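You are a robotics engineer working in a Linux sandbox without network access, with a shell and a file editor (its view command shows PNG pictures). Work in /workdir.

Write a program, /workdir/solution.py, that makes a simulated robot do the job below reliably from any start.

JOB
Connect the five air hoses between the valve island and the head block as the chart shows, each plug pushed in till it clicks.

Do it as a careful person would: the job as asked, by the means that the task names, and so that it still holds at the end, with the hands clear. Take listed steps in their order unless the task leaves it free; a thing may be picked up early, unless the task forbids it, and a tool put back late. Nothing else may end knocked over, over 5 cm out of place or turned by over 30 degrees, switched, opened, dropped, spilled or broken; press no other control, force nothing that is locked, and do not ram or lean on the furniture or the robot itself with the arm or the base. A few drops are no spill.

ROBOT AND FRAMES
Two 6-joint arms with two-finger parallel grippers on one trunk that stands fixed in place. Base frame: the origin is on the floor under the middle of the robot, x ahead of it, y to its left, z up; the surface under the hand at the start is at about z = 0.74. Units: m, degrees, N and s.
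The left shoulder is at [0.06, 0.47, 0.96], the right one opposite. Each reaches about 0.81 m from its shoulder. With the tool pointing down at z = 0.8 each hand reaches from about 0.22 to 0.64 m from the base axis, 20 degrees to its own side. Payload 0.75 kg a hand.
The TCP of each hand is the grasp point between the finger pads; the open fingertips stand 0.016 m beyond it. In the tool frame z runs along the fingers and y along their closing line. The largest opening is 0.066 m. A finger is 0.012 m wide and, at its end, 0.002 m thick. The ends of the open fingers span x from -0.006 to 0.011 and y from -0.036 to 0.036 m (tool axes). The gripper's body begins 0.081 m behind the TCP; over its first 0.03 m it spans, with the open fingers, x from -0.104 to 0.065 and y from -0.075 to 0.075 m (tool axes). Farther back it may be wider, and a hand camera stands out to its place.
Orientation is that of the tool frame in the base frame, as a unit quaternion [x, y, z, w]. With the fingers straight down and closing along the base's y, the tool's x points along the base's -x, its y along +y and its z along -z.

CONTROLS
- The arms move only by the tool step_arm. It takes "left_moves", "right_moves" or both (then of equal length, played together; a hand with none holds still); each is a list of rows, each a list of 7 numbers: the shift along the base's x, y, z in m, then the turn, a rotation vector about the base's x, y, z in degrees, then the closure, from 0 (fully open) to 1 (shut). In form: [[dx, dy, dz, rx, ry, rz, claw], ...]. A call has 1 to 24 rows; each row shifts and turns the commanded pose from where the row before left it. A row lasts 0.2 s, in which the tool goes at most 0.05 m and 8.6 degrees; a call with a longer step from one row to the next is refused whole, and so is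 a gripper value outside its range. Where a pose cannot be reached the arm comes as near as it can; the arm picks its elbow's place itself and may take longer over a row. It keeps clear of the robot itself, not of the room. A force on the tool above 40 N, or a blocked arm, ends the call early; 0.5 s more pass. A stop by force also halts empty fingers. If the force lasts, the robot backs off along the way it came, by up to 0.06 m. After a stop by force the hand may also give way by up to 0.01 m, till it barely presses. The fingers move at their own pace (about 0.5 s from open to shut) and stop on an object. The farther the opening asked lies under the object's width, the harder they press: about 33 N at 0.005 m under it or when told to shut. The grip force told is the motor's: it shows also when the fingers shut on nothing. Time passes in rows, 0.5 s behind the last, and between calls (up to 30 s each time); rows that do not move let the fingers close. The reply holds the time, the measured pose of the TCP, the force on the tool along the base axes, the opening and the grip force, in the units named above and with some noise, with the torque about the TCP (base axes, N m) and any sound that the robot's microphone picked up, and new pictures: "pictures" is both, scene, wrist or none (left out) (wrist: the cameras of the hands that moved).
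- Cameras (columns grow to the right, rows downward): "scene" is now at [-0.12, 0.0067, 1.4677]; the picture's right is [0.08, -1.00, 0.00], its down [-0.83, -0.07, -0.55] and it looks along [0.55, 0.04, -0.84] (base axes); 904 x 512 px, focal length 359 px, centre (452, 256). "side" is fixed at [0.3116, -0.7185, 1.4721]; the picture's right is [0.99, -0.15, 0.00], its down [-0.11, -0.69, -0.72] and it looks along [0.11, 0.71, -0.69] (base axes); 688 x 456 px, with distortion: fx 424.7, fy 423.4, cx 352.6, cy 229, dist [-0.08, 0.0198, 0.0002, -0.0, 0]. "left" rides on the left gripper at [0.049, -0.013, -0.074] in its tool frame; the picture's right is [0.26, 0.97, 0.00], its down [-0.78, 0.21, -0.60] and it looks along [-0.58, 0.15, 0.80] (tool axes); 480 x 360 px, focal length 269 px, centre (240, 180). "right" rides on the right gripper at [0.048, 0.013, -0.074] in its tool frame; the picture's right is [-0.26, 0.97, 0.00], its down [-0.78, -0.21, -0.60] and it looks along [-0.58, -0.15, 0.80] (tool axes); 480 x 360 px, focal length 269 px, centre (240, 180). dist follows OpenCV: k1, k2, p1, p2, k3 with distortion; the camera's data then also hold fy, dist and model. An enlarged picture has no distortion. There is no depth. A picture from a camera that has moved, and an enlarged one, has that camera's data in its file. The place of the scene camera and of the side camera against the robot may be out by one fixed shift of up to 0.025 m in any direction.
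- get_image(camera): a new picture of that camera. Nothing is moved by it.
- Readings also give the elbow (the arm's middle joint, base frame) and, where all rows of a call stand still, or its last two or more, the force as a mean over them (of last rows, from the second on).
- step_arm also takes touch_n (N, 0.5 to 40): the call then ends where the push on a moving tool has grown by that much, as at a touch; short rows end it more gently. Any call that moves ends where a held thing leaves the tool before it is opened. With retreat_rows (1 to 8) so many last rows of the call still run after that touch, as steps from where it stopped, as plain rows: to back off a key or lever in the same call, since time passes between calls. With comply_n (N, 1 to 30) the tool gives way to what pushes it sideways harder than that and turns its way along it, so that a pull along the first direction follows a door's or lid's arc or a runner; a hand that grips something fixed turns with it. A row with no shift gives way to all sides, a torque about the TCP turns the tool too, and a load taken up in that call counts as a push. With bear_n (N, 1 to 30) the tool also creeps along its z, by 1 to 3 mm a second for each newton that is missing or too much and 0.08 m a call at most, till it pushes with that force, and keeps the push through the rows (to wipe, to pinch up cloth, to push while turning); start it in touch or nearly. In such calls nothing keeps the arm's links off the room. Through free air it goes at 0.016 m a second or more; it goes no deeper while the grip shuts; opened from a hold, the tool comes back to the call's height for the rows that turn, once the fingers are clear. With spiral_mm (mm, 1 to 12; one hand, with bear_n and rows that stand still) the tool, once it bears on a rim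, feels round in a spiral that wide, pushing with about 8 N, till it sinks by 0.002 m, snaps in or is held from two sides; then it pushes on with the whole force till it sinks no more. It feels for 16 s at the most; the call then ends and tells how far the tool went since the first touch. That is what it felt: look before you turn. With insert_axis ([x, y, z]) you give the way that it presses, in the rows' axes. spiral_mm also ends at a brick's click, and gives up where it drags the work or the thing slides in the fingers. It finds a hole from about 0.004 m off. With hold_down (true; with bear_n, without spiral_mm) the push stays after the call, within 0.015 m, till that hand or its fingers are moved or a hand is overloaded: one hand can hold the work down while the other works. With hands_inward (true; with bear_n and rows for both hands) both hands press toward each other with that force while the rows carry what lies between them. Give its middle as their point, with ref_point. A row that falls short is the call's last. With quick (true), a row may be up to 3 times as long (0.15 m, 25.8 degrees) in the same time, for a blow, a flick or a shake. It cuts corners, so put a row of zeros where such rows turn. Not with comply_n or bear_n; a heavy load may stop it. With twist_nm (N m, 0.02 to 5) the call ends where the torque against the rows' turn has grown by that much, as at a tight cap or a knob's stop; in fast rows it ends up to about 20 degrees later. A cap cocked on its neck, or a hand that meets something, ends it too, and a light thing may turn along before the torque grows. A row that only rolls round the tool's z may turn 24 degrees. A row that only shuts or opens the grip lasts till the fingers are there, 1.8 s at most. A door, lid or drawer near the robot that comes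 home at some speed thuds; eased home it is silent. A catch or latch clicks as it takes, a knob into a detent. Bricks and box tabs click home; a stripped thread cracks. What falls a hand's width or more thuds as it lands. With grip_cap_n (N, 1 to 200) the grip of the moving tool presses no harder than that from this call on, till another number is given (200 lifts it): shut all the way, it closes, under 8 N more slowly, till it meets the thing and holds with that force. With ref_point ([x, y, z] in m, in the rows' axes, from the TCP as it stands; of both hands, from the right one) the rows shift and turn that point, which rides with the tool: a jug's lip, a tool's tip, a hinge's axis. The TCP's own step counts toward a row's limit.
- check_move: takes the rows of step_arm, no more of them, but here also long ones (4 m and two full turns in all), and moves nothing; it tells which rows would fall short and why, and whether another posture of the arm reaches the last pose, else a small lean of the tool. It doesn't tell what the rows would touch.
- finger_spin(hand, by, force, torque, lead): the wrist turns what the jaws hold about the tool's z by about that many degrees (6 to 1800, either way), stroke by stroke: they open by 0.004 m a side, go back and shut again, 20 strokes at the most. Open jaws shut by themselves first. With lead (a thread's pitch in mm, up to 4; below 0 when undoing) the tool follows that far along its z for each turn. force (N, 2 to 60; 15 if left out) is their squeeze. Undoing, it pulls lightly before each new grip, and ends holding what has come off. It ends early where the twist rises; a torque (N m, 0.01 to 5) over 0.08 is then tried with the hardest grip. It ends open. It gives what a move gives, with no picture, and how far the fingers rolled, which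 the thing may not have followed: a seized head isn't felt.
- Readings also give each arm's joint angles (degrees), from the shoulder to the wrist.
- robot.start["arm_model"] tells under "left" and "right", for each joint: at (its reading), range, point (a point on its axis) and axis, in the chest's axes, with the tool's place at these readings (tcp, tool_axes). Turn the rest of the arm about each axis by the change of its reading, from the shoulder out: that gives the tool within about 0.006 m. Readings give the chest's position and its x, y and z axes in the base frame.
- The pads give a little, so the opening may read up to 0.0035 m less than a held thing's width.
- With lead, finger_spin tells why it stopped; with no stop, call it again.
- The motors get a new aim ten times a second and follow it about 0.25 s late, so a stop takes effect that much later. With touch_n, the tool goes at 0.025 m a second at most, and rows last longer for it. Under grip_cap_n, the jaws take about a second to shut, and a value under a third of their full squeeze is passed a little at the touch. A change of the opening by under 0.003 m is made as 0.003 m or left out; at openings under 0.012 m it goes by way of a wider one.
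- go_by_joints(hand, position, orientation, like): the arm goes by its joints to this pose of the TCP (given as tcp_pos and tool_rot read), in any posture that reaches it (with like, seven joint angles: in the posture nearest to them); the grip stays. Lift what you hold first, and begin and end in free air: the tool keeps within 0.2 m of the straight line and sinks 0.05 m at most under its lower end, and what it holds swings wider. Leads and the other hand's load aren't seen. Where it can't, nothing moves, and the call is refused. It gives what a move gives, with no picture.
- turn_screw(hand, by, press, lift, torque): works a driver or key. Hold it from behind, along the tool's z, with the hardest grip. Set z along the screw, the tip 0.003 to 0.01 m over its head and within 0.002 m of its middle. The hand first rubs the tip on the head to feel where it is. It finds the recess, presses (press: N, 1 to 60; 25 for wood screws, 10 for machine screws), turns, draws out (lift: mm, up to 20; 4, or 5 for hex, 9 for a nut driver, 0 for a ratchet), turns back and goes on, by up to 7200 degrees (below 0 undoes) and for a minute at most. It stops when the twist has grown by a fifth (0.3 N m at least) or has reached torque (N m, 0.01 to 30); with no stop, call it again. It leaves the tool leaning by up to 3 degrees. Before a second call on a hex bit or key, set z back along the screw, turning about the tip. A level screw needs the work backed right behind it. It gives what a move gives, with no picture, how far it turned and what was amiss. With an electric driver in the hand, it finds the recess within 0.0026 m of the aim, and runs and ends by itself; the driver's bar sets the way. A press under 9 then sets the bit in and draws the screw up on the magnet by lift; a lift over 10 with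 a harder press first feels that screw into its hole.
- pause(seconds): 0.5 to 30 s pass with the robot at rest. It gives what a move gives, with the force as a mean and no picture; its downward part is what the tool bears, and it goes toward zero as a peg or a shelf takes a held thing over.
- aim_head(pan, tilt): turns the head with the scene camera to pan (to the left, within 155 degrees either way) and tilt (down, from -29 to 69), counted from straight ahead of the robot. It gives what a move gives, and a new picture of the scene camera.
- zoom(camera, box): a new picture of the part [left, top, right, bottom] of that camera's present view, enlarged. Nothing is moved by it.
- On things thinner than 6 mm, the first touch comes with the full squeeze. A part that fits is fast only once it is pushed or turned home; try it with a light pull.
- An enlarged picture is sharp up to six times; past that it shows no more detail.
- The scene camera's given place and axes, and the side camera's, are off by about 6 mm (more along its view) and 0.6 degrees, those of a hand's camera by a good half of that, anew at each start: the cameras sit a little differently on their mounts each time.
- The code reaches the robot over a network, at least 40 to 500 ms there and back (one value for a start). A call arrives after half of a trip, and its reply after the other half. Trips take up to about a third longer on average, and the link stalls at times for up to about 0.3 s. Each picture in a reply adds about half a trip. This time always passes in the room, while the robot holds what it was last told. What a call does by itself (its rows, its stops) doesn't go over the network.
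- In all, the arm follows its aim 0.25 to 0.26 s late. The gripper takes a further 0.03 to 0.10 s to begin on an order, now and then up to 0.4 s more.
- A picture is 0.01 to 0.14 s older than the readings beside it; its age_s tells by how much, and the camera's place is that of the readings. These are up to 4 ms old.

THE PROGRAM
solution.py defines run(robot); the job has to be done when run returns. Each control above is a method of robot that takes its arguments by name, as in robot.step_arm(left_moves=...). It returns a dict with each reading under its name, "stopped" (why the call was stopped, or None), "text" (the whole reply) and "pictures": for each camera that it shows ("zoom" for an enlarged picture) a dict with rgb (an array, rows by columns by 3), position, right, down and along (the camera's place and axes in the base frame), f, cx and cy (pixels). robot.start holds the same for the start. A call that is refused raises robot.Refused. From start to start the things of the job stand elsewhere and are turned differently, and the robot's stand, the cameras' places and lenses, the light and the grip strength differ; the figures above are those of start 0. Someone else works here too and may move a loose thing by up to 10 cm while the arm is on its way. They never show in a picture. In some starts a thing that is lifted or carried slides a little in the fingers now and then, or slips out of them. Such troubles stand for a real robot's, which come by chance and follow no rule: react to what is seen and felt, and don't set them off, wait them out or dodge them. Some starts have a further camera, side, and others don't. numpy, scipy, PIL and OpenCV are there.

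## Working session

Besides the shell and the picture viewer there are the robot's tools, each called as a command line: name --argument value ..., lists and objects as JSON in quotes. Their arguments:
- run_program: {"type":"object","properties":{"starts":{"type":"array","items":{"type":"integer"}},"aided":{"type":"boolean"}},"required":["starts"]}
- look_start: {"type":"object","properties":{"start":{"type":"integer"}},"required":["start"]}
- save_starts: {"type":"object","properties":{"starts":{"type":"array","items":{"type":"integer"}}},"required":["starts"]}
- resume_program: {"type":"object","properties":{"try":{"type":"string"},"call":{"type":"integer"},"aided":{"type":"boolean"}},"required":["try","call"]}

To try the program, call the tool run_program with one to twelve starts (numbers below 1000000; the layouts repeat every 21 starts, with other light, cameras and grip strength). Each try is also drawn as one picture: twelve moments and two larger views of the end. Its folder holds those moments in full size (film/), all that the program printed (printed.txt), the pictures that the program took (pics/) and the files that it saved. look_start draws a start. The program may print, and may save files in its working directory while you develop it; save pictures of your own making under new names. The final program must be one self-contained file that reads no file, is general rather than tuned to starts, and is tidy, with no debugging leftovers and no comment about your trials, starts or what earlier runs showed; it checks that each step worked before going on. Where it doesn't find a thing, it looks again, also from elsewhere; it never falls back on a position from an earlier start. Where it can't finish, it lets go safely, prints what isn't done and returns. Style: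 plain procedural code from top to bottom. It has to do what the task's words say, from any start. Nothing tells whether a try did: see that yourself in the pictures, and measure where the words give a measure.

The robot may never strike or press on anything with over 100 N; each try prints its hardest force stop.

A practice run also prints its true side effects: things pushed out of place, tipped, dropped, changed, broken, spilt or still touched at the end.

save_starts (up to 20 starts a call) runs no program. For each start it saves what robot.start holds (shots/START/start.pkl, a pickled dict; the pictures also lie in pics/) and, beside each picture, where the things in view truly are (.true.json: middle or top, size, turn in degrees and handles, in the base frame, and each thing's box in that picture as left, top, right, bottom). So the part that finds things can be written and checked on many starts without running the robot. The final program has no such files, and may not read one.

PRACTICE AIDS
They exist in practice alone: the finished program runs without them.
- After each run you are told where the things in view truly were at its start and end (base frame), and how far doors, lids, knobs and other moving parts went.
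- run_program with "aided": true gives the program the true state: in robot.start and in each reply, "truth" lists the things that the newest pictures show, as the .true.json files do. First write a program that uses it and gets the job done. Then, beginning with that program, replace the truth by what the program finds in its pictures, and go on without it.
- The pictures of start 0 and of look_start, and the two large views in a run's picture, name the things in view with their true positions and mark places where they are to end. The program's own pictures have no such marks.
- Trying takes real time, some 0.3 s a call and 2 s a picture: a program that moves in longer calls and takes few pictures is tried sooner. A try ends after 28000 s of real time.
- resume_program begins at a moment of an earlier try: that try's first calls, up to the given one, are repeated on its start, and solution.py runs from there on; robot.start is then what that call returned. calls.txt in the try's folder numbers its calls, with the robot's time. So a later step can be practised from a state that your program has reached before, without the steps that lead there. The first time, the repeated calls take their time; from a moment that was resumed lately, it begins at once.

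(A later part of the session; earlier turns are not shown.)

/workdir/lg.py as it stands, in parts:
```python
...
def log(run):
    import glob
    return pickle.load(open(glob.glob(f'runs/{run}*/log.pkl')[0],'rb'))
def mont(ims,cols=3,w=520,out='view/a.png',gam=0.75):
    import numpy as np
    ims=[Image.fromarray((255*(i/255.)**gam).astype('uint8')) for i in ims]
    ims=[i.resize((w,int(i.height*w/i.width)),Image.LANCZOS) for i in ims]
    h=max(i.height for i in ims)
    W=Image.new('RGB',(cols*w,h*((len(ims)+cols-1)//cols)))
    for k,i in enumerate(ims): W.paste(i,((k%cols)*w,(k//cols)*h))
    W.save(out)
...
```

```bash
cd /workdir; ls; ls src runs; wc -l src/*; cat src/a_head.py src/b_geom.py
```

```text
an1.py
an2.pkl
an2.py
an3.py
base_exp.py
base_q.py
dev.py
exp.py
exph.py
kin.py
lg.py
mont.py
pics
runs
shots
solution.py
src
start0
t1.py
t2.py
t3.py
tools_truth.py
view
vis0.py
runs:
002_start0
003_start0
004_start0
005_start0
006_start21
006_start22
006_start23
006_start24
006_start25
006_start26
006_start27
006_start28
006_start29
006_start30
006_start31
006_start32
007_start0
008_start0
009_start0
010_start0

src:
a_head.py
b_geom.py
c_scene.py
d_chart.py
   33 src/a_head.py
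   44 src/b_geom.py
  117 src/c_scene.py
   72 src/d_chart.py
  266 total
"""Connect the five air hoses between the valve island and the head block as the chart shows.

The scene camera finds the ports, reads the chart and finds the loose plugs. The hand cameras
measure plugs and ports by fitting edge models to their pictures. Each plug is levelled in front
of its port, led in along the port's axis and pushed until it clicks.
"""
import cv2
import numpy as np
from scipy.optimize import linear_sum_assignment
from scipy.spatial.transform import Rotation

X, Y, Z = np.eye(3)

# The room and the parts (m).
TABLE = 0.74
PORT_HEIGHT = 0.040
PORT_PITCH = 0.042
BLOCK_LENGTH = 0.214
RING_RADII = (0.0082, 0.0055, 0.0040)
PLUG_RADIUS = 0.0075
PLUG_REST = 0.0069
BODY_REAR, BODY_FRONT, PLUG_TIP = -0.014, 0.010, 0.022
STEM = PLUG_TIP - BODY_FRONT

# Colours as a share of the table's brightness in red, green and blue.
TINTS = {
    "red": (0.99, 0.37, 0.41),
    "blue": (0.31, 0.54, 1.10),
    "yellow": (1.14, 0.97, 0.25),
    "green": (0.31, 0.75, 0.55),
}
COLOURS = (*TINTS, "black")
RING_COLOURS = {"valve": "blue", "head": "yellow"}


# ---------------------------------------------------------------- geometry

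def unit(vector):
    return vector / np.maximum(np.linalg.norm(vector, axis=-1, keepdims=True), 1e-12)


def turn(vector):
    return Rotation.from_rotvec(vector).as_matrix()


def turn_vector(matrix):
    return Rotation.from_matrix(matrix).as_rotvec()


def heading(yaw):
    return np.array([np.cos(yaw), np.sin(yaw), 0.0])


def bearing(vector):
    return np.arctan2(vector[1], vector[0])


def project(pic, points):
    local = (np.asarray(points) - pic["position"]) @ np.array([pic["right"], pic["down"], pic["along"]]).T
    return pic["f"] * local[..., :2] / np.maximum(local[..., 2:], 1e-3) + [pic["cx"], pic["cy"]]


def sight(pic, points):
    return unit(points - pic["position"])


def box_round(pic, points, margin=0.0):
    """The part of a picture that holds these points, for the zoom."""
    pixels = project(pic, np.reshape(points, (-1, 3)))
    size = np.array(pic["rgb"].shape[1::-1])
    low = np.clip(pixels.min(axis=0) - margin, 0, size - 40)
    high = np.clip(pixels.max(axis=0) + margin, low + 40, size)
    return [*low.tolist(), *high.tolist()]


def corners(low, high):
    return np.stack(np.meshgrid(*zip(low, high)), axis=-1).reshape(-1, 3)
```

```bash
cd /workdir; cat src/c_scene.py src/d_chart.py
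```

```text
# ---------------------------------------------------------------- finding things in pictures

def sample(image, pixels):
    flat = (pixels - 0.5).reshape(len(pixels), -1, 2).astype(np.float32)
    values = cv2.remap(image, flat, None, cv2.INTER_LINEAR, borderMode=cv2.BORDER_REPLICATE)
    return values.reshape(pixels.shape[:-1] + image.shape[2:])


def plane_view(pic, middle, across, down, half_size, step=0.001):
    """A plane as seen square on: its picture, the point behind each pixel, and where it is in view."""
    columns, rows = (np.arange(-half, half + step / 2, step) for half in half_size)
    points = middle + columns[None, :, None] * across + rows[:, None, None] * down
    pixels = project(pic, points)
    scale = np.linalg.norm(project(pic, middle + step * across) - project(pic, middle))
    image = cv2.GaussianBlur(pic["rgb"].astype(np.float32), (0, 0), min(3.0, 0.3 + 0.3 * scale))
    in_view = ((pixels > 0) & (pixels < pic["rgb"].shape[1::-1])).all(axis=-1)
    return sample(image, pixels), points, in_view


def white_of(rgb):
    """The colour of the bright, plain surface that fills most of a picture."""
    pixels = rgb.reshape(-1, 3)[::7].astype(np.float32)
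    level = pixels.min(axis=1)
    low, high = np.percentile(level, (70, 90))
    return np.median(pixels[(level >= low) & (level <= high)], axis=0) + 1


def paint(image, colour):
    """How much each pixel of a white-balanced picture has this colour, from 0 to 1."""
    if colour == "black":
        dark = np.clip((0.58 - image.max(axis=-1)) / 0.3, 0, 1)
        return dark * (1 - np.max([paint(image, other) for other in TINTS], axis=0))
    tint = np.float32(TINTS[colour]) - np.float32(np.mean(TINTS[colour]))
    chroma = image - image.mean(axis=-1, keepdims=True)
    along = chroma @ unit(tint)
    aside = np.linalg.norm(chroma - along[..., None] * unit(tint), axis=-1)
    share = (along - aside) / np.linalg.norm(tint) / (0.4 + 0.6 * image.mean(axis=-1) / np.mean(TINTS[colour]))
    return np.clip((share - 0.2) / 0.35, 0, 1)


def ring_response(image, colour):
    """High at the middle of a coloured port ring, in a view with 1 mm pixels."""
    tint = unit(np.float32(TINTS[colour]) - np.float32(np.mean(TINTS[colour])))
    chroma = np.log(image + 15) @ tint
    rows, columns = np.mgrid[-13:14, -13:14]
    radius = np.hypot(rows, columns)

    def mean_over(zone):
        return cv2.filter2D(chroma, -1, (zone / zone.sum()).astype(np.float32))

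    ring = (radius > 5.5) & (radius < 8)
    quarters = (rows > abs(columns), -rows > abs(columns), columns >= abs(rows), -columns >= abs(rows))
    steps = [mean_over(ring & part) - mean_over((radius > 10) & (radius < 13) & part) for part in quarters]
    outer = np.sort(steps, axis=0)[:3].mean(axis=0)
    return np.minimum(outer, mean_over(ring) - mean_over(radius < 3.5))


def find_port_row(pic, colour, middle, down, half_size):
    """Five rings in a row, searched in a plane: their middles from left to right, and how clear they are."""
    image, points, in_view = plane_view(pic, middle, -Y, down, half_size)
    response = np.sqrt(np.maximum(ring_response(image, colour) * in_view, 0))
    response = np.pad(cv2.GaussianBlur(response, (0, 0), 1.0), 120)
    height, width = in_view.shape
    best, row = 0.0, None
    for pitch in np.arange(35, 50, 0.5):
        for slope in np.arange(-6, 6.5, 0.5):
            offsets = np.round(np.outer(np.arange(-2, 3), (slope, pitch))).astype(int)
            layers = np.array([response[120 + a:120 + a + height, 120 + b:120 + b + width] for a, b in offsets])
            score = (layers.mean(axis=0) + layers.min(axis=0)) / 2
            if score.max() > best:
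                best = score.max()
                row = np.clip(np.unravel_index(score.argmax(), score.shape) + offsets, 0, (height - 1, width - 1))
    return (None, 0.0) if row is None else (points[row[:, 0], row[:, 1]], float(best))


def zone_mean(mask, spots, along, aside):
    """The mean of a mask over a rectangle (mm) that rides on each spot (column, row, angle)."""
    a, b = (grid.ravel() for grid in np.meshgrid(np.arange(along[0], along[1] + 1, 2), aside))
    cos, sin = np.cos(spots[:, 2:]), np.sin(spots[:, 2:])
    pixels = np.stack([spots[:, :1] + a * cos - b * sin, spots[:, 1:2] + a * sin + b * cos], axis=-1)
    return sample(mask, pixels + 0.5).mean(axis=1)


def find_plugs(pic, colour, middle, half_size, hose_length=0.0):
    """Plugs of this colour on the level of middle, with so much hose showing, the clearest first."""
    image, points, in_view = plane_view(pic, middle, X, Y, half_size)
    mask = (paint(image / white_of(pic["rgb"]), colour) * in_view).astype(np.float32)
    blobs = cv2.GaussianBlur(mask, (0, 0), 4) - cv2.GaussianBlur(mask, (0, 0), 16)
    lines = (mask - cv2.morphologyEx(mask, cv2.MORPH_OPEN, np.ones((11, 11))) > 0.4).astype(np.uint8)
    _, parts, stats, _ = cv2.connectedComponentsWithStats(cv2.dilate(lines, np.ones((9, 9))))
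    spans = np.r_[0, np.hypot(stats[1:, cv2.CC_STAT_WIDTH], stats[1:, cv2.CC_STAT_HEIGHT])] / 1000
    long_hose = (spans[parts] >= hose_length).astype(np.float32)
    shifts = np.stack(np.meshgrid(np.arange(-6, 7, 2), np.arange(-6, 7, 2), np.radians(np.arange(0, 360, 6))), -1)
    plugs = []
    for _ in range(24):
        row, column = np.unravel_index(blobs.argmax(), blobs.shape)
        if blobs[row, column] < 0.25:
            break
        cv2.circle(blobs, (int(column), int(row)), 12, 0, -1)
        spots = shifts.reshape(-1, 3) + (column, row, 0)
        body = np.mean([zone_mean(mask, spots, (-10, 10), (side,)) ** 0.5 for side in (-5, 0, 5)], axis=0) ** 2
        flanks = [zone_mean(mask, spots, (-12, 12), (side * 12, side * 15)) for side in (-1, 1)]
        nose = zone_mean(mask, spots, (18, 34), (-4, 0, 4))
        lanes = np.array([zone_mean(mask, spots, (-42, -26), (side,)) for side in range(-10, 11, 2)])
        hose = np.clip(1.3 * (lanes[4:7] - np.maximum(lanes[1:4], lanes[7:10])).max(axis=0), 0, 1)
        hose *= zone_mean(long_hose, spots, (-42, -26), (0,))
        score = body * (1 - 0.7 * np.min(flanks, axis=0) - 0.2 * np.max(flanks, axis=0)) * (1 - 0.5 * nose)
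        score *= 0.3 + 0.7 * hose
        best = score.argmax()
        axis = heading(spots[best, 2])
        centre = points[0, 0] + np.r_[spots[best, :2] / 1000, 0] - axis * (BODY_FRONT + BODY_REAR) / 2
        plugs.append({"centre": centre, "axis": axis, "score": float(score[best])})
    plugs.sort(key=lambda plug: -plug["score"])
    return [plug for i, plug in enumerate(plugs) if plug["score"] > 0.4
            and all(np.linalg.norm(plug["centre"] - other["centre"]) > 0.02 for other in plugs[:i])]


# ---------------------------------------------------------------- reading the chart

def find_bar(mask):
    """The left and right end of the largest straight, slender bar in a mask, or None."""
    solid = cv2.morphologyEx((mask > 0.5).astype(np.uint8), cv2.MORPH_OPEN, np.ones((6, 6)))
    outlines = cv2.findContours(solid, cv2.RETR_EXTERNAL, cv2.CHAIN_APPROX_NONE)[0]
    for outline in sorted(outlines, key=cv2.contourArea, reverse=True):
        box = cv2.minAreaRect(outline)
        thickness, length = sorted(box[1])
        if length > max(100, 12 * thickness) and cv2.contourArea(outline) > 0.7 * thickness * length:
            points = cv2.boxPoints(box)
            return points[np.argsort(points[:, 0])].reshape(2, 2, 2).mean(axis=1) + 0.5
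    return None


def lettering(image, light_on_dark):
    """The writing in a patch, cut to its bounds and brought to one size, for comparison."""
    grey = image.mean(axis=-1) * (1 if light_on_dark else -1)
    ground, peak = np.percentile(grey, (30, 95))
    ink = np.clip((grey - ground) / max(peak - ground, 1e-3), 0, 1).astype(np.float32)
    strokes = cv2.morphologyEx((ink > 0.5).astype(np.uint8), cv2.MORPH_OPEN, np.ones((3, 3)))
    count, parts, stats, _ = cv2.connectedComponentsWithStats(strokes)
    rim = np.unique(np.r_[parts[0], parts[-1]])
    keep = [i for i in range(1, count) if i not in rim and stats[i, cv2.CC_STAT_HEIGHT] > 0.15 * len(ink)]
    if not keep:
        return np.zeros(64 * 24)
    left, top, width, height = cv2.boundingRect(np.isin(parts, keep).astype(np.uint8))
    shape = cv2.resize(ink[top:top + height, left:left + width], (64, 24), interpolation=cv2.INTER_AREA)
    shape = cv2.GaussianBlur(shape, (0, 0), 1.2).ravel()
    return unit(shape - shape.mean())


def port_labels(pic, ports, light_on_dark):
    along = unit(ports[-1] - ports[0])
    patches = [plane_view(pic, port + 0.0235 * Z, along, -Z, (0.021, 0.0135), 0.00025)[0] for port in ports]
    return np.array([lettering(patch, light_on_dark) for patch in patches])


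def read_chart(pic, labels):
    """For each hose colour, the port of each block whose label the chart shows; None if it is unclear."""
    image = pic["rgb"].astype(np.float32)
    balanced = cv2.GaussianBlur(image, (0, 0), 1) / white_of(image)
    bars = [find_bar(paint(balanced, colour)) for colour in TINTS]
    if any(bar is None for bar in bars):
        return None
    heights = np.mean(bars, axis=1)[:, 1]
    gaps = np.diff(np.sort(heights))
    lines = np.r_[0, np.cumsum(np.round(gaps / max(gaps.min(), 1)))][np.argsort(np.argsort(heights))].tolist()
    grid = np.float32([(end, line) for line in lines for end in (0, 1)])
    warp = cv2.findHomography(grid, np.reshape(bars, (-1, 2)))[0]
    if warp is None or max(lines) > 4:
        return None

    def patch(source, start, end, line, half_height):
        places = np.meshgrid(np.arange(start, end, 0.004), line + np.arange(-half_height, half_height, 0.016))
        return sample(source, cv2.perspectiveTransform(np.stack(places, axis=-1), warp))

    free = [line for line in range(int(max(lines)) - 4, 5) if line not in lines]
    lines.append(max(free, key=lambda line: patch(paint(balanced, "black"), 0.05, 0.95, line, 0.05).mean()))
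    plan = {colour: {} for colour in COLOURS}
    for block, span in (("valve", (-0.25, -0.03)), ("head", (1.01, 1.6))):
        written = np.array([lettering(patch(image, *span, line - 0.1, 0.46), block == "valve") for line in lines])
        likeness = written @ labels[block].T
        rows, ports = linear_sum_assignment(-likeness)
        DEBUG(block, likeness, rows, ports)
        if np.sort(likeness[rows, ports])[1] < 0.5:
            return None
        for colour, port in zip(COLOURS, ports):
            plan[colour][block] = int(port)
    return plan
```

```bash
cd /workdir; cat vis0.py; echo ------; cat base_q.py; echo -----; cat exph.py; echo -----; cat exp.py; echo ----; cat lg.py
```

```text
import cv2, numpy as np
from scipy.spatial.transform import Rotation
np.set_printoptions(precision=2,suppress=True,linewidth=200)
def unit(v): return v/np.maximum(np.linalg.norm(v,axis=-1,keepdims=True),1e-12)
def turn(v): return Rotation.from_rotvec(v).as_matrix()
def project(pic,points):
    local=(np.asarray(points)-pic['position'])@np.array([pic['right'],pic['down'],pic['along']]).T
    return pic['f']*local[...,:2]/np.maximum(local[...,2:],1e-3)+[pic['cx'],pic['cy']]
def sample(image,pixels):
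    flat=(pixels-0.5).reshape(len(pixels),-1,2).astype(np.float32)
    v=cv2.remap(image,flat,None,cv2.INTER_LINEAR,borderMode=cv2.BORDER_REPLICATE)
    return v.reshape(pixels.shape[:-1]+image.shape[2:])
def edge_strength(pic,image,edges,gap):
    ends=project(pic,edges).astype(np.float32)
    run=ends[...,1,:]-ends[...,0,:]
    across=(unit(run)[...,::-1]*np.float32([gap,-gap]))[...,None,:]
    line=ends[...,:1,:]+np.float32([.1,.3,.5,.7,.9])[:,None]*run[...,None,:]
    step=(sample(image,line+across)-sample(image,line-across)).mean(axis=-2)
    return np.log1p(np.linalg.norm(step,axis=-1)/0.15)
def fit_edges(pic,model,spread,gaps,prior=0.05,count=400,seed=0,reps=3):
    rng=np.random.default_rng(seed)
    image=np.log(pic['rgb'].astype(np.float32)+15)
    mean,cov=np.zeros(len(spread)),np.eye(len(spread))
    for k,gap in enumerate(gaps):
        soft=cv2.GaussianBlur(image,(0,0),0.6*gap)
        for j in range(reps):
            trials=rng.multivariate_normal(mean,cov,count*(4 if k+j==0 else 1))
            edges,weight=model(trials*spread)
            score=(weight*edge_strength(pic,soft,edges,gap)).sum(1)-prior*(trials**2).sum(1)
            best=trials[np.argsort(-score)[:count//8]]
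            cov=0.75*(best-mean).T@(best-mean)/len(best)+0.25*cov
            mean=best.mean(0)
    edges,weight=model(mean[None]*spread)
    s=edge_strength(pic,soft,edges,gap)
    return mean*spread,float((weight*s).sum()/weight.sum())
DIM=dict(r=.008,front=.010,rear=-.014,f0=.0055,f1=.0043,stem=.003,ch=.0007)
def plug_edges(centre,rot,eye,D=DIM):
    """rot columns: axis, side, up"""
    n=len(centre);g=lambda k:np.broadcast_to(D[k],(n,))[:,None]
    local=np.einsum('nji,nj->ni',rot,eye-centre)
    ang=np.radians(22.5+45*np.arange(8))[None]
    def pts(a,r,t):
        a,r,t=np.broadcast_arrays(a,r,t);return np.stack([a,r*np.cos(t),r*np.sin(t)],-1)
    seen=local[:,1:2]*np.cos(ang+np.pi/8)+local[:,2:3]*np.sin(ang+np.pi/8)>0.93*g('r')
    prev=np.roll(seen,1,1)
    nxt=ang+np.pi/4
    mid=(g('front')+g('rear'))/2
    E=[];W=[]
    def add(a,b,w): E.append(np.stack([a,b],-2));W.append(np.broadcast_to(w,a.shape[:-1]))
    w=(seen|prev)*1.
    add(pts(g('rear')+.001,g('r'),ang),pts(mid,g('r'),ang),w)
    add(pts(mid,g('r'),ang),pts(g('front'),g('r'),ang),w)
    add(pts(g('front'),g('r'),ang),pts(g('front'),g('r'),nxt),seen*1.5)
    view=np.arctan2(local[:,2:3],local[:,1:2])
    far=np.cos(ang+np.pi/8-view)<-0.6
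    add(pts(g('rear')+g('ch'),g('r'),ang),pts(g('rear')+g('ch'),g('r'),nxt),~far*1.)
    sides=view+np.array([-1.5,1.5])
    add(pts(g('rear'),g('f0'),sides),pts(-.022,g('f1'),sides),.7)
    arc=view+np.radians([-80,-40,0,40])
    add(pts(g('rear'),g('f0')*1.02,arc),pts(g('rear'),g('f0')*1.02,arc+np.radians(40)),.7)
    add(pts(.017,g('stem'),sides),pts(.020,g('stem'),sides),.5)
    E=np.concatenate(E,1);W=np.concatenate(W,1)
    return centre[:,None,None]+np.einsum('nij,nsej->nsei',rot,E),W
def draw(pic,edges,w,k=2,gam=.6):
    im=cv2.resize((255*(pic['rgb']/255.)**gam).astype('uint8'),None,fx=k,fy=k,interpolation=cv2.INTER_CUBIC)
    for e,x in zip(project(pic,edges)*k-.5,w):
        if x>0: cv2.line(im,tuple((e[0]*16).astype(int)),tuple((e[1]*16).astype(int)),(0,255,255),1,cv2.LINE_AA,4)
    return im
def in_tool(pic,e,side):
    p=np.array(e[side+'_tcp_pos']);R=Rotation.from_quat(e[side+'_tool_rot']).as_matrix()
    c=dict(pic);c['position']=R.T@(pic['position']-p)
    for k in ('right','down','along'):c[k]=R.T@pic[k]
    return c
------
import numpy as np, pickle, cv2
from scipy.spatial.transform import Rotation as Rot
np.set_printoptions(precision=4,suppress=True,linewidth=200)
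LOG=[]
def call(robot,name,tag='',**kw):
    r=getattr(robot,name)(**kw)
    d={k:v for k,v in r.items() if k!='pictures'}
    d['pics']=r.get('pictures',{}); d['tag']=tag; d['n']=len(LOG); d['call']=(name,kw)
    LOG.append(d)
    return r
def dump(): pickle.dump(LOG,open('log.pkl','wb'))
JOINTS=[0,1,3,4,5,6]
PLAY=np.radians([0.3,0.75,0.55,0.2,0.1,0.3])
def rv(M): return Rot.from_matrix(M).as_rotvec()
def rm(v): return Rot.from_rotvec(v).as_matrix()
def make_arm(start,side,cur=None):
    m=start['arm_model'][side]
    ax=np.array(m['axis'])[JOINTS]; o=np.array(start['chest position'])
    arm=dict(side=side,at=np.radians(np.array(m['at'])[JOINTS]),pt=np.array(m['point'])[JOINTS]+o,ax=ax/np.linalg.norm(ax,axis=1)[:,None],
      tcp=np.array(m['tcp'])+o,rot=Rot.from_matrix(np.array(m['tool_axes']).T).as_matrix(),slack=np.zeros(6),claw=0.)
    read(arm,start); return arm
def fk(arm,q):
    M=np.eye(3);t=np.zeros(3);A=[];P=[]
    for j in range(6):
        a=M@arm['ax'][j];p=M@arm['pt'][j]+t;A.append(a);P.append(p)
        Q=rm(a*(q[j]-arm['at'][j]));M=Q@M;t=Q@(t-p)+p
    p=M@arm['tcp']+t;A=np.array(A)
    return p,M@arm['rot'],np.vstack([np.cross(A,p-np.array(P)).T,A.T])
def ik(arm,p,R,q):
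    q=np.array(q,float)
    for i in range(40):
        p1,R1,J=fk(arm,q)
        d=np.linalg.solve(J.T@J+1e-7*np.eye(6),J.T@np.r_[p-p1,rv(R@R1.T)])
        q+=d/max(1,np.abs(d).max()/0.2)
        if np.abs(d).max()<1e-6:break
    return q
def read(arm,r):
    s=arm['side']
    arm['p']=np.array(r[s+'_tcp_pos']);arm['R']=Rot.from_quat(r[s+'_tool_rot']).as_matrix()
    arm['q']=ik(arm,arm['p'],arm['R'],np.radians(np.array(r[s+'_joint angles'])[JOINTS]))
    arm['F']=np.array(r[s+'_wrist_force']);arm['w']=r[s+'_gripper_width'];arm['r']=r
def trot(yaw,tilt): return (Rot.from_euler('z',yaw,degrees=True)*Rot.from_euler('y',180-tilt,degrees=True)).as_matrix()
def send(robot,arm,rows,tag='',pictures='none',**kw):
    rows=[[float(x) for x in r] for r in rows]
    while rows:
        r=call(robot,'step_arm',tag,**{arm['side']+'_moves':rows[:24]},pictures=pictures if len(rows)<=24 else 'none',**kw);rows=rows[24:]
        read(arm,r)
        if r['stopped']: print('STOP',r['stopped']);break
    return r
def move(robot,arm,p,R,speed=0.035,still=1,tag='',**kw):
    q0=arm['q'];p0=arm['p'];R0=arm['R']
    tw=np.r_[p-p0,rv(R@R0.T)]
    n=int(max(1,np.ceil(np.linalg.norm(tw[:3])/speed),np.ceil(np.linalg.norm(tw[3:])/np.radians(7))))
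    qs=[q0];s=arm['slack'].copy();pc,Rc,_=fk(arm,q0+s);rows=[];c0=q0+s
    for i in range(1,n+1):
        q=ik(arm,p0+tw[:3]*i/n,rm(tw[3:]*i/n)@R0,qs[-1]);dq=q-qs[-1];qs.append(q)
        k=np.clip(np.abs(dq)/np.radians(0.04),0,1); s=s+k*(np.sign(dq)*PLAY-s)
        p1,R1,_=fk(arm,q+s); d=np.r_[p1-pc,np.degrees(rv(R1@Rc.T))];pc,Rc=p1,R1
        m=int(np.ceil(max(np.linalg.norm(d[:3])/0.049,np.linalg.norm(d[3:])/8.4,1e-3)))
        rows+=[[*(d/m),arm['claw']]]*m
    rows+=[[0]*6+[arm['claw']]]*still
    r=send(robot,arm,rows,tag,**kw)
    got=arm['q']-q0
    left=np.clip(q+s-arm['q'],-PLAY,PLAY)
    arm['slack']=np.where(np.abs(got)>np.radians(0.12),np.where(n>1,s,np.sign(got)*PLAY),left)

    return r
def settle(robot,arm,p,R,tol=0.0007,tries=4,**kw):
    for i in range(tries):
        move(robot,arm,p,R,**kw)
        if np.linalg.norm(arm['p']-p)<tol:break
def ray(c,u,v):
    d=c['along']+c['right']*(u-c['cx'])/c['f']+c['down']*(v-c['cy'])/c['f']
    return d/np.linalg.norm(d)
def proj(c,p):
    q=np.asarray(p)-c['position'];z=q@c['along']
    return np.stack([c['cx']+c['f']*(q@c['right'])/z,c['cy']+c['f']*(q@c['down'])/z],-1)
def grip(robot,arm,claw,tag='',**kw):
    arm['claw']=claw
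    return send(robot,arm,[[0]*6+[claw]]*3,tag,**kw)
-----
def tr(r,name='red plug',near=None):
    T=[t for t in r.get('truth',[]) if t['name']==name]
    if not T: return None
    t=min(T,key=lambda t:np.linalg.norm(np.array(t['centre'])-near))
    return t['centre'],t['yaw'],t['tilt']
def extra(r):
    skip=('t:','left_','right_','chest','head pan','left joints','right joints')
    return [l for l in r['text'].split('\n') if not l.startswith(skip)]
STIFF=np.array([60,265,227,60,140,11.])
def drive(robot,arm,us,still=1,tag='',**kw):
    pc,Rc,_=fk(arm,arm['u']);rows=[]
    for u in us:
        p1,R1,_=fk(arm,u); d=np.r_[p1-pc,np.degrees(rv(R1@Rc.T))];pc,Rc=p1,R1
        m=int(np.ceil(max(np.linalg.norm(d[:3])/0.049,np.linalg.norm(d[3:])/8.4,1e-3)))
        rows+=[[*(d/m),arm['claw']]]*m
    arm['u']=np.array(us[-1])
    return send(robot,arm,rows+[[0]*6+[arm['claw']]]*still,tag,**kw)
def step(robot,arm,p,R,n=2,gain=1,**kw):
    dq=ik(arm,p,R,arm['q'])-arm['q']
    return drive(robot,arm,[arm['u']+gain*dq*i/n for i in range(1,n+1)],**kw)
def show(robot,arm,i,zoom=True):
    r=arm['r']
    z=call(robot,'zoom','z',camera=arm['side'],box=[150,70,330,205]) if zoom else r
    t=tr(z,near=arm['p'])
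    print(i,(arm['p']*1000).round(1),np.degrees(rv(arm['R']@arm['R0'].T)).round(1),arm['F'],t,r['stopped'] or '',extra(r) or '')
    return t
-----
def run(robot):
    LOG.append(dict(robot.start,n=0,tag='start'))
    a=make_arm(robot.start,'left');a['u']=a['q'].copy();a['claw']=1
    R=trot(0,13);a['R0']=R
    off=trot(0,20).T@np.array([0.027,0.004,-0.0114])
    hole=np.array([0.5023,0.1735,0.7913])+trot(0,20)@off
    P=lambda d: hole+[d,0,0]-R@off
    try:
      step(robot,a,P(-.05),R,n=4);show(robot,a,'b',0)
      for d in (-.032,-.022,-.014,-.008,-.004,0,.002,.004):
        step(robot,a,P(d),R);show(robot,a,d,0);print('   err',((a['p']-P(d))*1000).round(1))
      bias=a['u']-ik(a,P(.004),R,a['q'])
      for F in (2,4,6,8,10,12,14,16,18,20,20,20):
        d=(a['p']+a['R']@off-hole)[0]
        q=ik(a,P(d+.001),R,a['q']);J=fk(a,q)[2];f=np.array([F,0,0.])
        u=q+bias+J.T@np.r_[f,np.cross(R@off,f)]/STIFF
        r=drive(robot,a,[(a['u']+u)/2,u]);t=show(robot,a,F)
        if r['stopped'] or (t and abs(t[2]-90)>15) or extra(r): break
    finally: dump()
----
import pickle,sys
from PIL import Image
def log(run):
    import glob
    return pickle.load(open(glob.glob(f'runs/{run}*/log.pkl')[0],'rb'))
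def mont(ims,cols=3,w=520,out='view/a.png',gam=0.75):
    import numpy as np
    ims=[Image.fromarray((255*(i/255.)**gam).astype('uint8')) for i in ims]
    ims=[i.resize((w,int(i.height*w/i.width)),Image.LANCZOS) for i in ims]
    h=max(i.height for i in ims)
    W=Image.new('RGB',(cols*w,h*((len(ims)+cols-1)//cols)))
    for k,i in enumerate(ims): W.paste(i,((k%cols)*w,(k//cols)*h))
    W.save(out)
import os,numpy as np
for f in ('view/a.png','view/b.png'):
    if os.path.exists(f): os.remove(f)
```

View /workdir/start0/pics/000_scene.png

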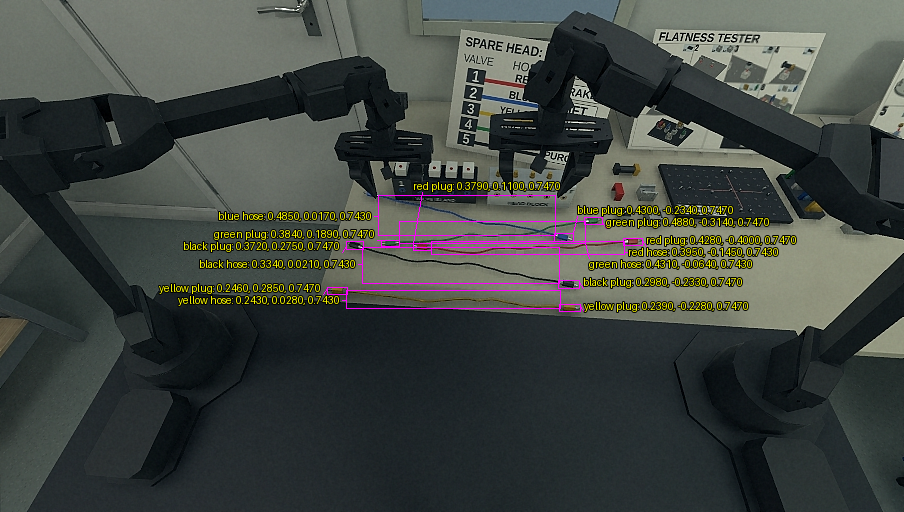

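```bash
cd /workdir; cat dev.py t3.py; cat an3.py; cat solution.py | head -50; cat runs/004_start0/calls.txt | head -80; ls runs/004_start0 runs/004_start0/pics | head -80
```

```text
import json, numpy as np, cv2
from PIL import Image
np.set_printoptions(precision=4,suppress=True,linewidth=160)
def load(p):
    p=p.replace('.png','')
    c=json.load(open(p+'.json'))
    for k in ('position','right','down','along'): c[k]=np.array(c[k])
    c['rgb']=np.array(Image.open(p+'.png').convert('RGB'))
    return c
def ray(c,u,v):
    d=c['along']+c['right']*(u-c['cx'])/c['f']+c['down']*(v-c['cy'])/c['f']
    return d/np.linalg.norm(d)
def onplane(c,u,v,n,d0):
    d=ray(c,u,v); n=np.array(n,float)
    return c['position']+d*(d0-n@c['position'])/(n@d)
def onz(c,u,v,z): return onplane(c,u,v,[0,0,1],z)
def proj(c,p):
    q=np.asarray(p)-c['position']
    z=q@c['along']
    return np.stack([c['cx']+c['f']*(q@c['right'])/z,c['cy']+c['f']*(q@c['down'])/z],-1)
def tri(obs):
    A=np.zeros((3,3));b=np.zeros(3)
    for c,u,v in obs:
        d=ray(c,u,v);M=np.eye(3)-np.outer(d,d);A+=M;b+=M@c['position']
    return np.linalg.solve(A,b)
from lg import *
import time
for f in ('a_head','b_geom','c_scene','d_chart'): exec(open(f'src/{f}.py').read())
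np.set_printoptions(precision=2,suppress=True,linewidth=200)
def DEBUG(b,l,r,p):
    m=l.copy();m[r,p]=-1
    print(' ',b,l[r,p].min().round(2),'margin',(l[r,p]-m.max(1)).min().round(2),end='')
for s in (21,23,24,25,26,27,28,29,30,31,32):
    L=log(f'006_start{s}');t=time.time()
    pic=L[4]['pics']['zoom'];lab={}
    for b,col in RING_COLOURS.items():
        P,sc=find_port_row(pic,col,np.array([.55,0,TABLE+PORT_HEIGHT]),X,(.33,.06))
        lab[b]=port_labels(pic,P,b=='valve')
    t1=time.time()
    pl=read_chart(L[5]['pics']['zoom'],lab)
    print('  ',s,pl and [p['valve']*10+p['head'] for c,p in pl.items()],round(time.time()-t1,1))
    pic=L[3]['pics']['zoom'];o=[];t1=time.time()
    for c in COLOURS:
        T=[np.array(t['centre']) for t in L[3]['truth'] if t['name']==c+' plug']
        F=find_plugs(pic,c,np.array([.39,0,TABLE+PLUG_REST]),(.22,.52),.09)
        o.append(c[:3]+' '+' '.join('%s%.2f@%d'%('' if min(np.linalg.norm(t-f['centre']) for t in T)<.035 else 'FALSE%s'%f['centre'][:2],f['score'],np.degrees(bearing(f['axis']))) for f in F))
    print('      ',' | '.join(o),round(time.time()-t1,1))
from lg import *
exec(open('base_exp.py').read())
np.set_printoptions(precision=2,suppress=True,linewidth=200)
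L=log('005');h='left'
arm=make_arm(L[0],h);cp=arm['p']+[0,0,.0];cR=arm['R'];qo=arm['q'];co=qo
for e in L[2:]:
    n,k=e['call']
    for r in k.get(h+'_moves',[]): cp=cp+r[:3];cR=rm(np.radians(r[3:6]))@cR
    read(arm,e);c=ik(arm,cp,cR,arm['q'])
    if e['tag'] not in('kick','back'): print(e['n'],e['tag'],' '.join('%.1f'%x for x in (arm['p']-[.44,.1,.82])*1000),'|',' '.join('%.2f'%x for x in np.degrees(arm['q']-qo)),'|',' '.join('%.2f'%x for x in np.degrees(c-arm['q'])))
    qo=arm['q'];co=c
import numpy as np, pickle, cv2
from scipy.spatial.transform import Rotation as Rot
np.set_printoptions(precision=4,suppress=True,linewidth=200)
LOG=[]
def call(robot,name,tag='',**kw):
    r=getattr(robot,name)(**kw)
    d={k:v for k,v in r.items() if k!='pictures'}
    d['pics']=r.get('pictures',{}); d['tag']=tag; d['n']=len(LOG); d['call']=(name,kw)
    LOG.append(d)
    return r
def dump(): pickle.dump(LOG,open('log.pkl','wb'))
JOINTS=[0,1,3,4,5,6]
PLAY=np.radians([0.3,0.75,0.55,0.2,0.1,0.3])
def rv(M): return Rot.from_matrix(M).as_rotvec()
def rm(v): return Rot.from_rotvec(v).as_matrix()
def make_arm(start,side,cur=None):
    m=start['arm_model'][side]
    ax=np.array(m['axis'])[JOINTS]; o=np.array(start['chest position'])
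    arm=dict(side=side,at=np.radians(np.array(m['at'])[JOINTS]),pt=np.array(m['point'])[JOINTS]+o,ax=ax/np.linalg.norm(ax,axis=1)[:,None],
      tcp=np.array(m['tcp'])+o,rot=Rot.from_matrix(np.array(m['tool_axes']).T).as_matrix(),slack=np.zeros(6),claw=0.)
    read(arm,start); return arm
def fk(arm,q):
    M=np.eye(3);t=np.zeros(3);A=[];P=[]
    for j in range(6):
        a=M@arm['ax'][j];p=M@arm['pt'][j]+t;A.append(a);P.append(p)
        Q=rm(a*(q[j]-arm['at'][j]));M=Q@M;t=Q@(t-p)+p
    p=M@arm['tcp']+t;A=np.array(A)
    return p,M@arm['rot'],np.vstack([np.cross(A,p-np.array(P)).T,A.T])
def ik(arm,p,R,q):
    q=np.array(q,float)
    for i in range(40):
        p1,R1,J=fk(arm,q)
        d=np.linalg.solve(J.T@J+1e-7*np.eye(6),J.T@np.r_[p-p1,rv(R@R1.T)])
        q+=d/max(1,np.abs(d).max()/0.2)
        if np.abs(d).max()<1e-6:break
    return q
def read(arm,r):
    s=arm['side']
    arm['p']=np.array(r[s+'_tcp_pos']);arm['R']=Rot.from_quat(r[s+'_tool_rot']).as_matrix()
    arm['q']=ik(arm,arm['p'],arm['R'],np.radians(np.array(r[s+'_joint angles'])[JOINTS]))
    arm['F']=np.array(r[s+'_wrist_force']);arm['w']=r[s+'_gripper_width'];arm['r']=r
def trot(yaw,tilt): return (Rot.from_euler('z',yaw,degrees=True)*Rot.from_euler('y',180-tilt,degrees=True)).as_matrix()
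def send(robot,arm,rows,tag='',pictures='none',**kw):
    rows=[[float(x) for x in r] for r in rows]
    while rows:
        r=call(robot,'step_arm',tag,**{arm['side']+'_moves':rows[:24]},pictures=pictures if len(rows)<=24 else 'none',**kw);rows=rows[24:]
        read(arm,r)
        if r['stopped']: print('STOP',r['stopped']);break
    return r
def move(robot,arm,p,R,speed=0.035,still=1,tag='',**kw):
1 2.6 s step_arm
2 5.2 s step_arm
3 6.5 s step_arm
4 7.7 s step_arm
5 9.0 s step_arm
6 10.3 s step_arm
7 11.6 s step_arm
8 12.9 s step_arm
9 14.2 s step_arm
10 15.5 s step_arm
11 16.8 s step_arm
12 18.1 s step_arm
13 19.4 s step_arm
14 20.7 s step_arm
15 22.0 s step_arm
16 23.3 s step_arm
17 24.6 s step_arm
18 26.1 s step_arm
19 27.4 s step_arm
20 28.8 s step_arm
21 30.1 s step_arm
22 31.4 s step_arm
23 32.8 s step_arm
24 34.1 s step_arm
25 35.5 s step_arm
26 36.7 s step_arm
27 38.0 s step_arm
28 39.3 s step_arm
29 40.8 s step_arm
30 42.1 s step_arm
31 43.4 s step_arm
32 44.7 s step_arm
33 46.0 s step_arm
34 47.3 s step_arm
35 48.6 s step_arm
36 49.9 s step_arm
37 51.3 s step_arm
38 52.6 s step_arm
39 53.9 s step_arm
40 55.2 s step_arm
41 56.5 s step_arm
42 60.2 s step_arm
43 61.9 s step_arm
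44 63.2 s step_arm
45 64.5 s step_arm
46 65.8 s step_arm
47 66.2 s get_image
48 66.8 s zoom
49 68.5 s step_arm
50 68.9 s get_image
51 69.4 s zoom
52 71.1 s step_arm
53 72.6 s step_arm
54 74.1 s step_arm
55 75.7 s step_arm
56 77.2 s step_arm
57 78.6 s step_arm
58 79.0 s get_image
59 80.9 s step_arm
60 83.0 s step_arm
61 83.6 s zoom
62 87.5 s step_arm
63 88.8 s step_arm
64 90.1 s step_arm
65 91.4 s step_arm
66 91.8 s get_image
67 92.3 s zoom
68 92.9 s get_image
69 93.5 s zoom
70 97.2 s step_arm
71 98.9 s step_arm
72 100.2 s step_arm
73 100.6 s get_image
74 101.2 s zoom
75 102.9 s step_arm
76 103.3 s get_image
77 104.0 s zoom
78 105.8 s step_arm
79 107.3 s step_arm
80 108.8 s step_arm
runs/004_start0:
calls.txt
film
film.png
log.pkl
pics
printed.txt
solution.py

runs/004_start0/pics:
000_left.json
000_left.png
000_right.json
000_right.png
000_scene.json
000_scene.png
000_side.json
000_side.png
059_left.json
059_left.png
060_zoom.json
060_zoom.png
062_left.json
062_left.png
063_zoom.json
063_zoom.png
072_left.json
072_left.png
073_left.json
073_left.png
074_left.json
074_left.png
076_zoom.json
076_zoom.png
082_left.json
082_left.png
083_zoom.json
083_zoom.png
084_scene.json
084_scene.png
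085_zoom.json
085_zoom.png
090_right.json
090_right.png
091_zoom.json
091_zoom.png
093_right.json
093_right.png
094_zoom.json
094_zoom.png
104_right.json
104_right.png
105_right.json
105_right.png
106_right.json
106_right.png
108_zoom.json
108_zoom.png
114_right.json
114_right.png
115_zoom.json
115_zoom.png
116_scene.json
116_scene.png
117_zoom.json
117_zoom.png
```

```bash
cd /workdir; cat > v1.py <<'E'
from lg import *
L=log('004')
for e in L:
    if e.get('pics'): print(e['n'],e['tag'],list(e['pics']),[v['rgb'].shape for v in e['pics'].values()], e.get('left_tcp_pos'), e.get('right_tcp_pos'))
L=log('010')
for e in L:
    if e.get('pics'): print(e['n'],e['tag'],list(e['pics']),[v['rgb'].shape for v in e['pics'].values()])
E
python3 v1.py
```

```text
47 hover ['left'] [(360, 480, 3)] None None
48 hover ['zoom'] [(360, 480, 3)] None None
50 hover ['left'] [(360, 480, 3)] None None
51 hover ['zoom'] [(360, 480, 3)] None None
58 down ['left'] [(360, 480, 3)] None None
59 close ['left'] [(360, 480, 3)] [0.3864, 0.1035, 0.7612] [0.2749, -0.3623, 1.0036]
60 lift ['left'] [(360, 480, 3)] [0.3805, 0.105, 0.8114] [0.275, -0.3623, 1.0036]
61 held ['zoom'] [(360, 480, 3)] None None
66 pre ['left'] [(360, 480, 3)] None None
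67 pre ['zoom'] [(360, 480, 3)] None None
68 pre ['scene'] [(512, 904, 3)] None None
69 pre ['zoom'] [(452, 688, 3)] None None
73 hover ['right'] [(360, 480, 3)] None None
74 hover ['zoom'] [(360, 480, 3)] None None
76 hover ['right'] [(360, 480, 3)] None None
77 hover ['zoom'] [(360, 480, 3)] None None
85 down ['right'] [(360, 480, 3)] None None
86 close ['right'] [(360, 480, 3)] [0.4675, 0.1686, 0.7899] [0.4338, -0.3949, 0.758]
87 lift ['right'] [(360, 480, 3)] [0.4673, 0.1686, 0.7899] [0.4335, -0.3955, 0.8131]
88 held ['zoom'] [(360, 480, 3)] None None
93 pre ['right'] [(360, 480, 3)] None None
94 pre ['zoom'] [(360, 480, 3)] None None
95 pre ['scene'] [(512, 904, 3)] None None
96 pre ['zoom'] [(452, 688, 3)] None None
11 z ['zoom'] [(360, 480, 3)]
13 z ['zoom'] [(360, 480, 3)]
15 z ['zoom'] [(360, 480, 3)]
17 z ['zoom'] [(360, 480, 3)]
19 z ['zoom'] [(360, 480, 3)]
21 z ['zoom'] [(360, 480, 3)]
23 z ['zoom'] [(360, 480, 3)]
25 z ['zoom'] [(360, 480, 3)]
```

```bash
cd /workdir; cat > v1.py <<'E'
from lg import *
L=log('004');M=log('010')
g=lambda e:list(e['pics'].values())[0]['rgb']
mont([g(L[i]) for i in (47,48,58,66,67,69,93,94)]+[g(M[11])],3,520)
E
python3 v1.py
```

```text
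(no output)
```

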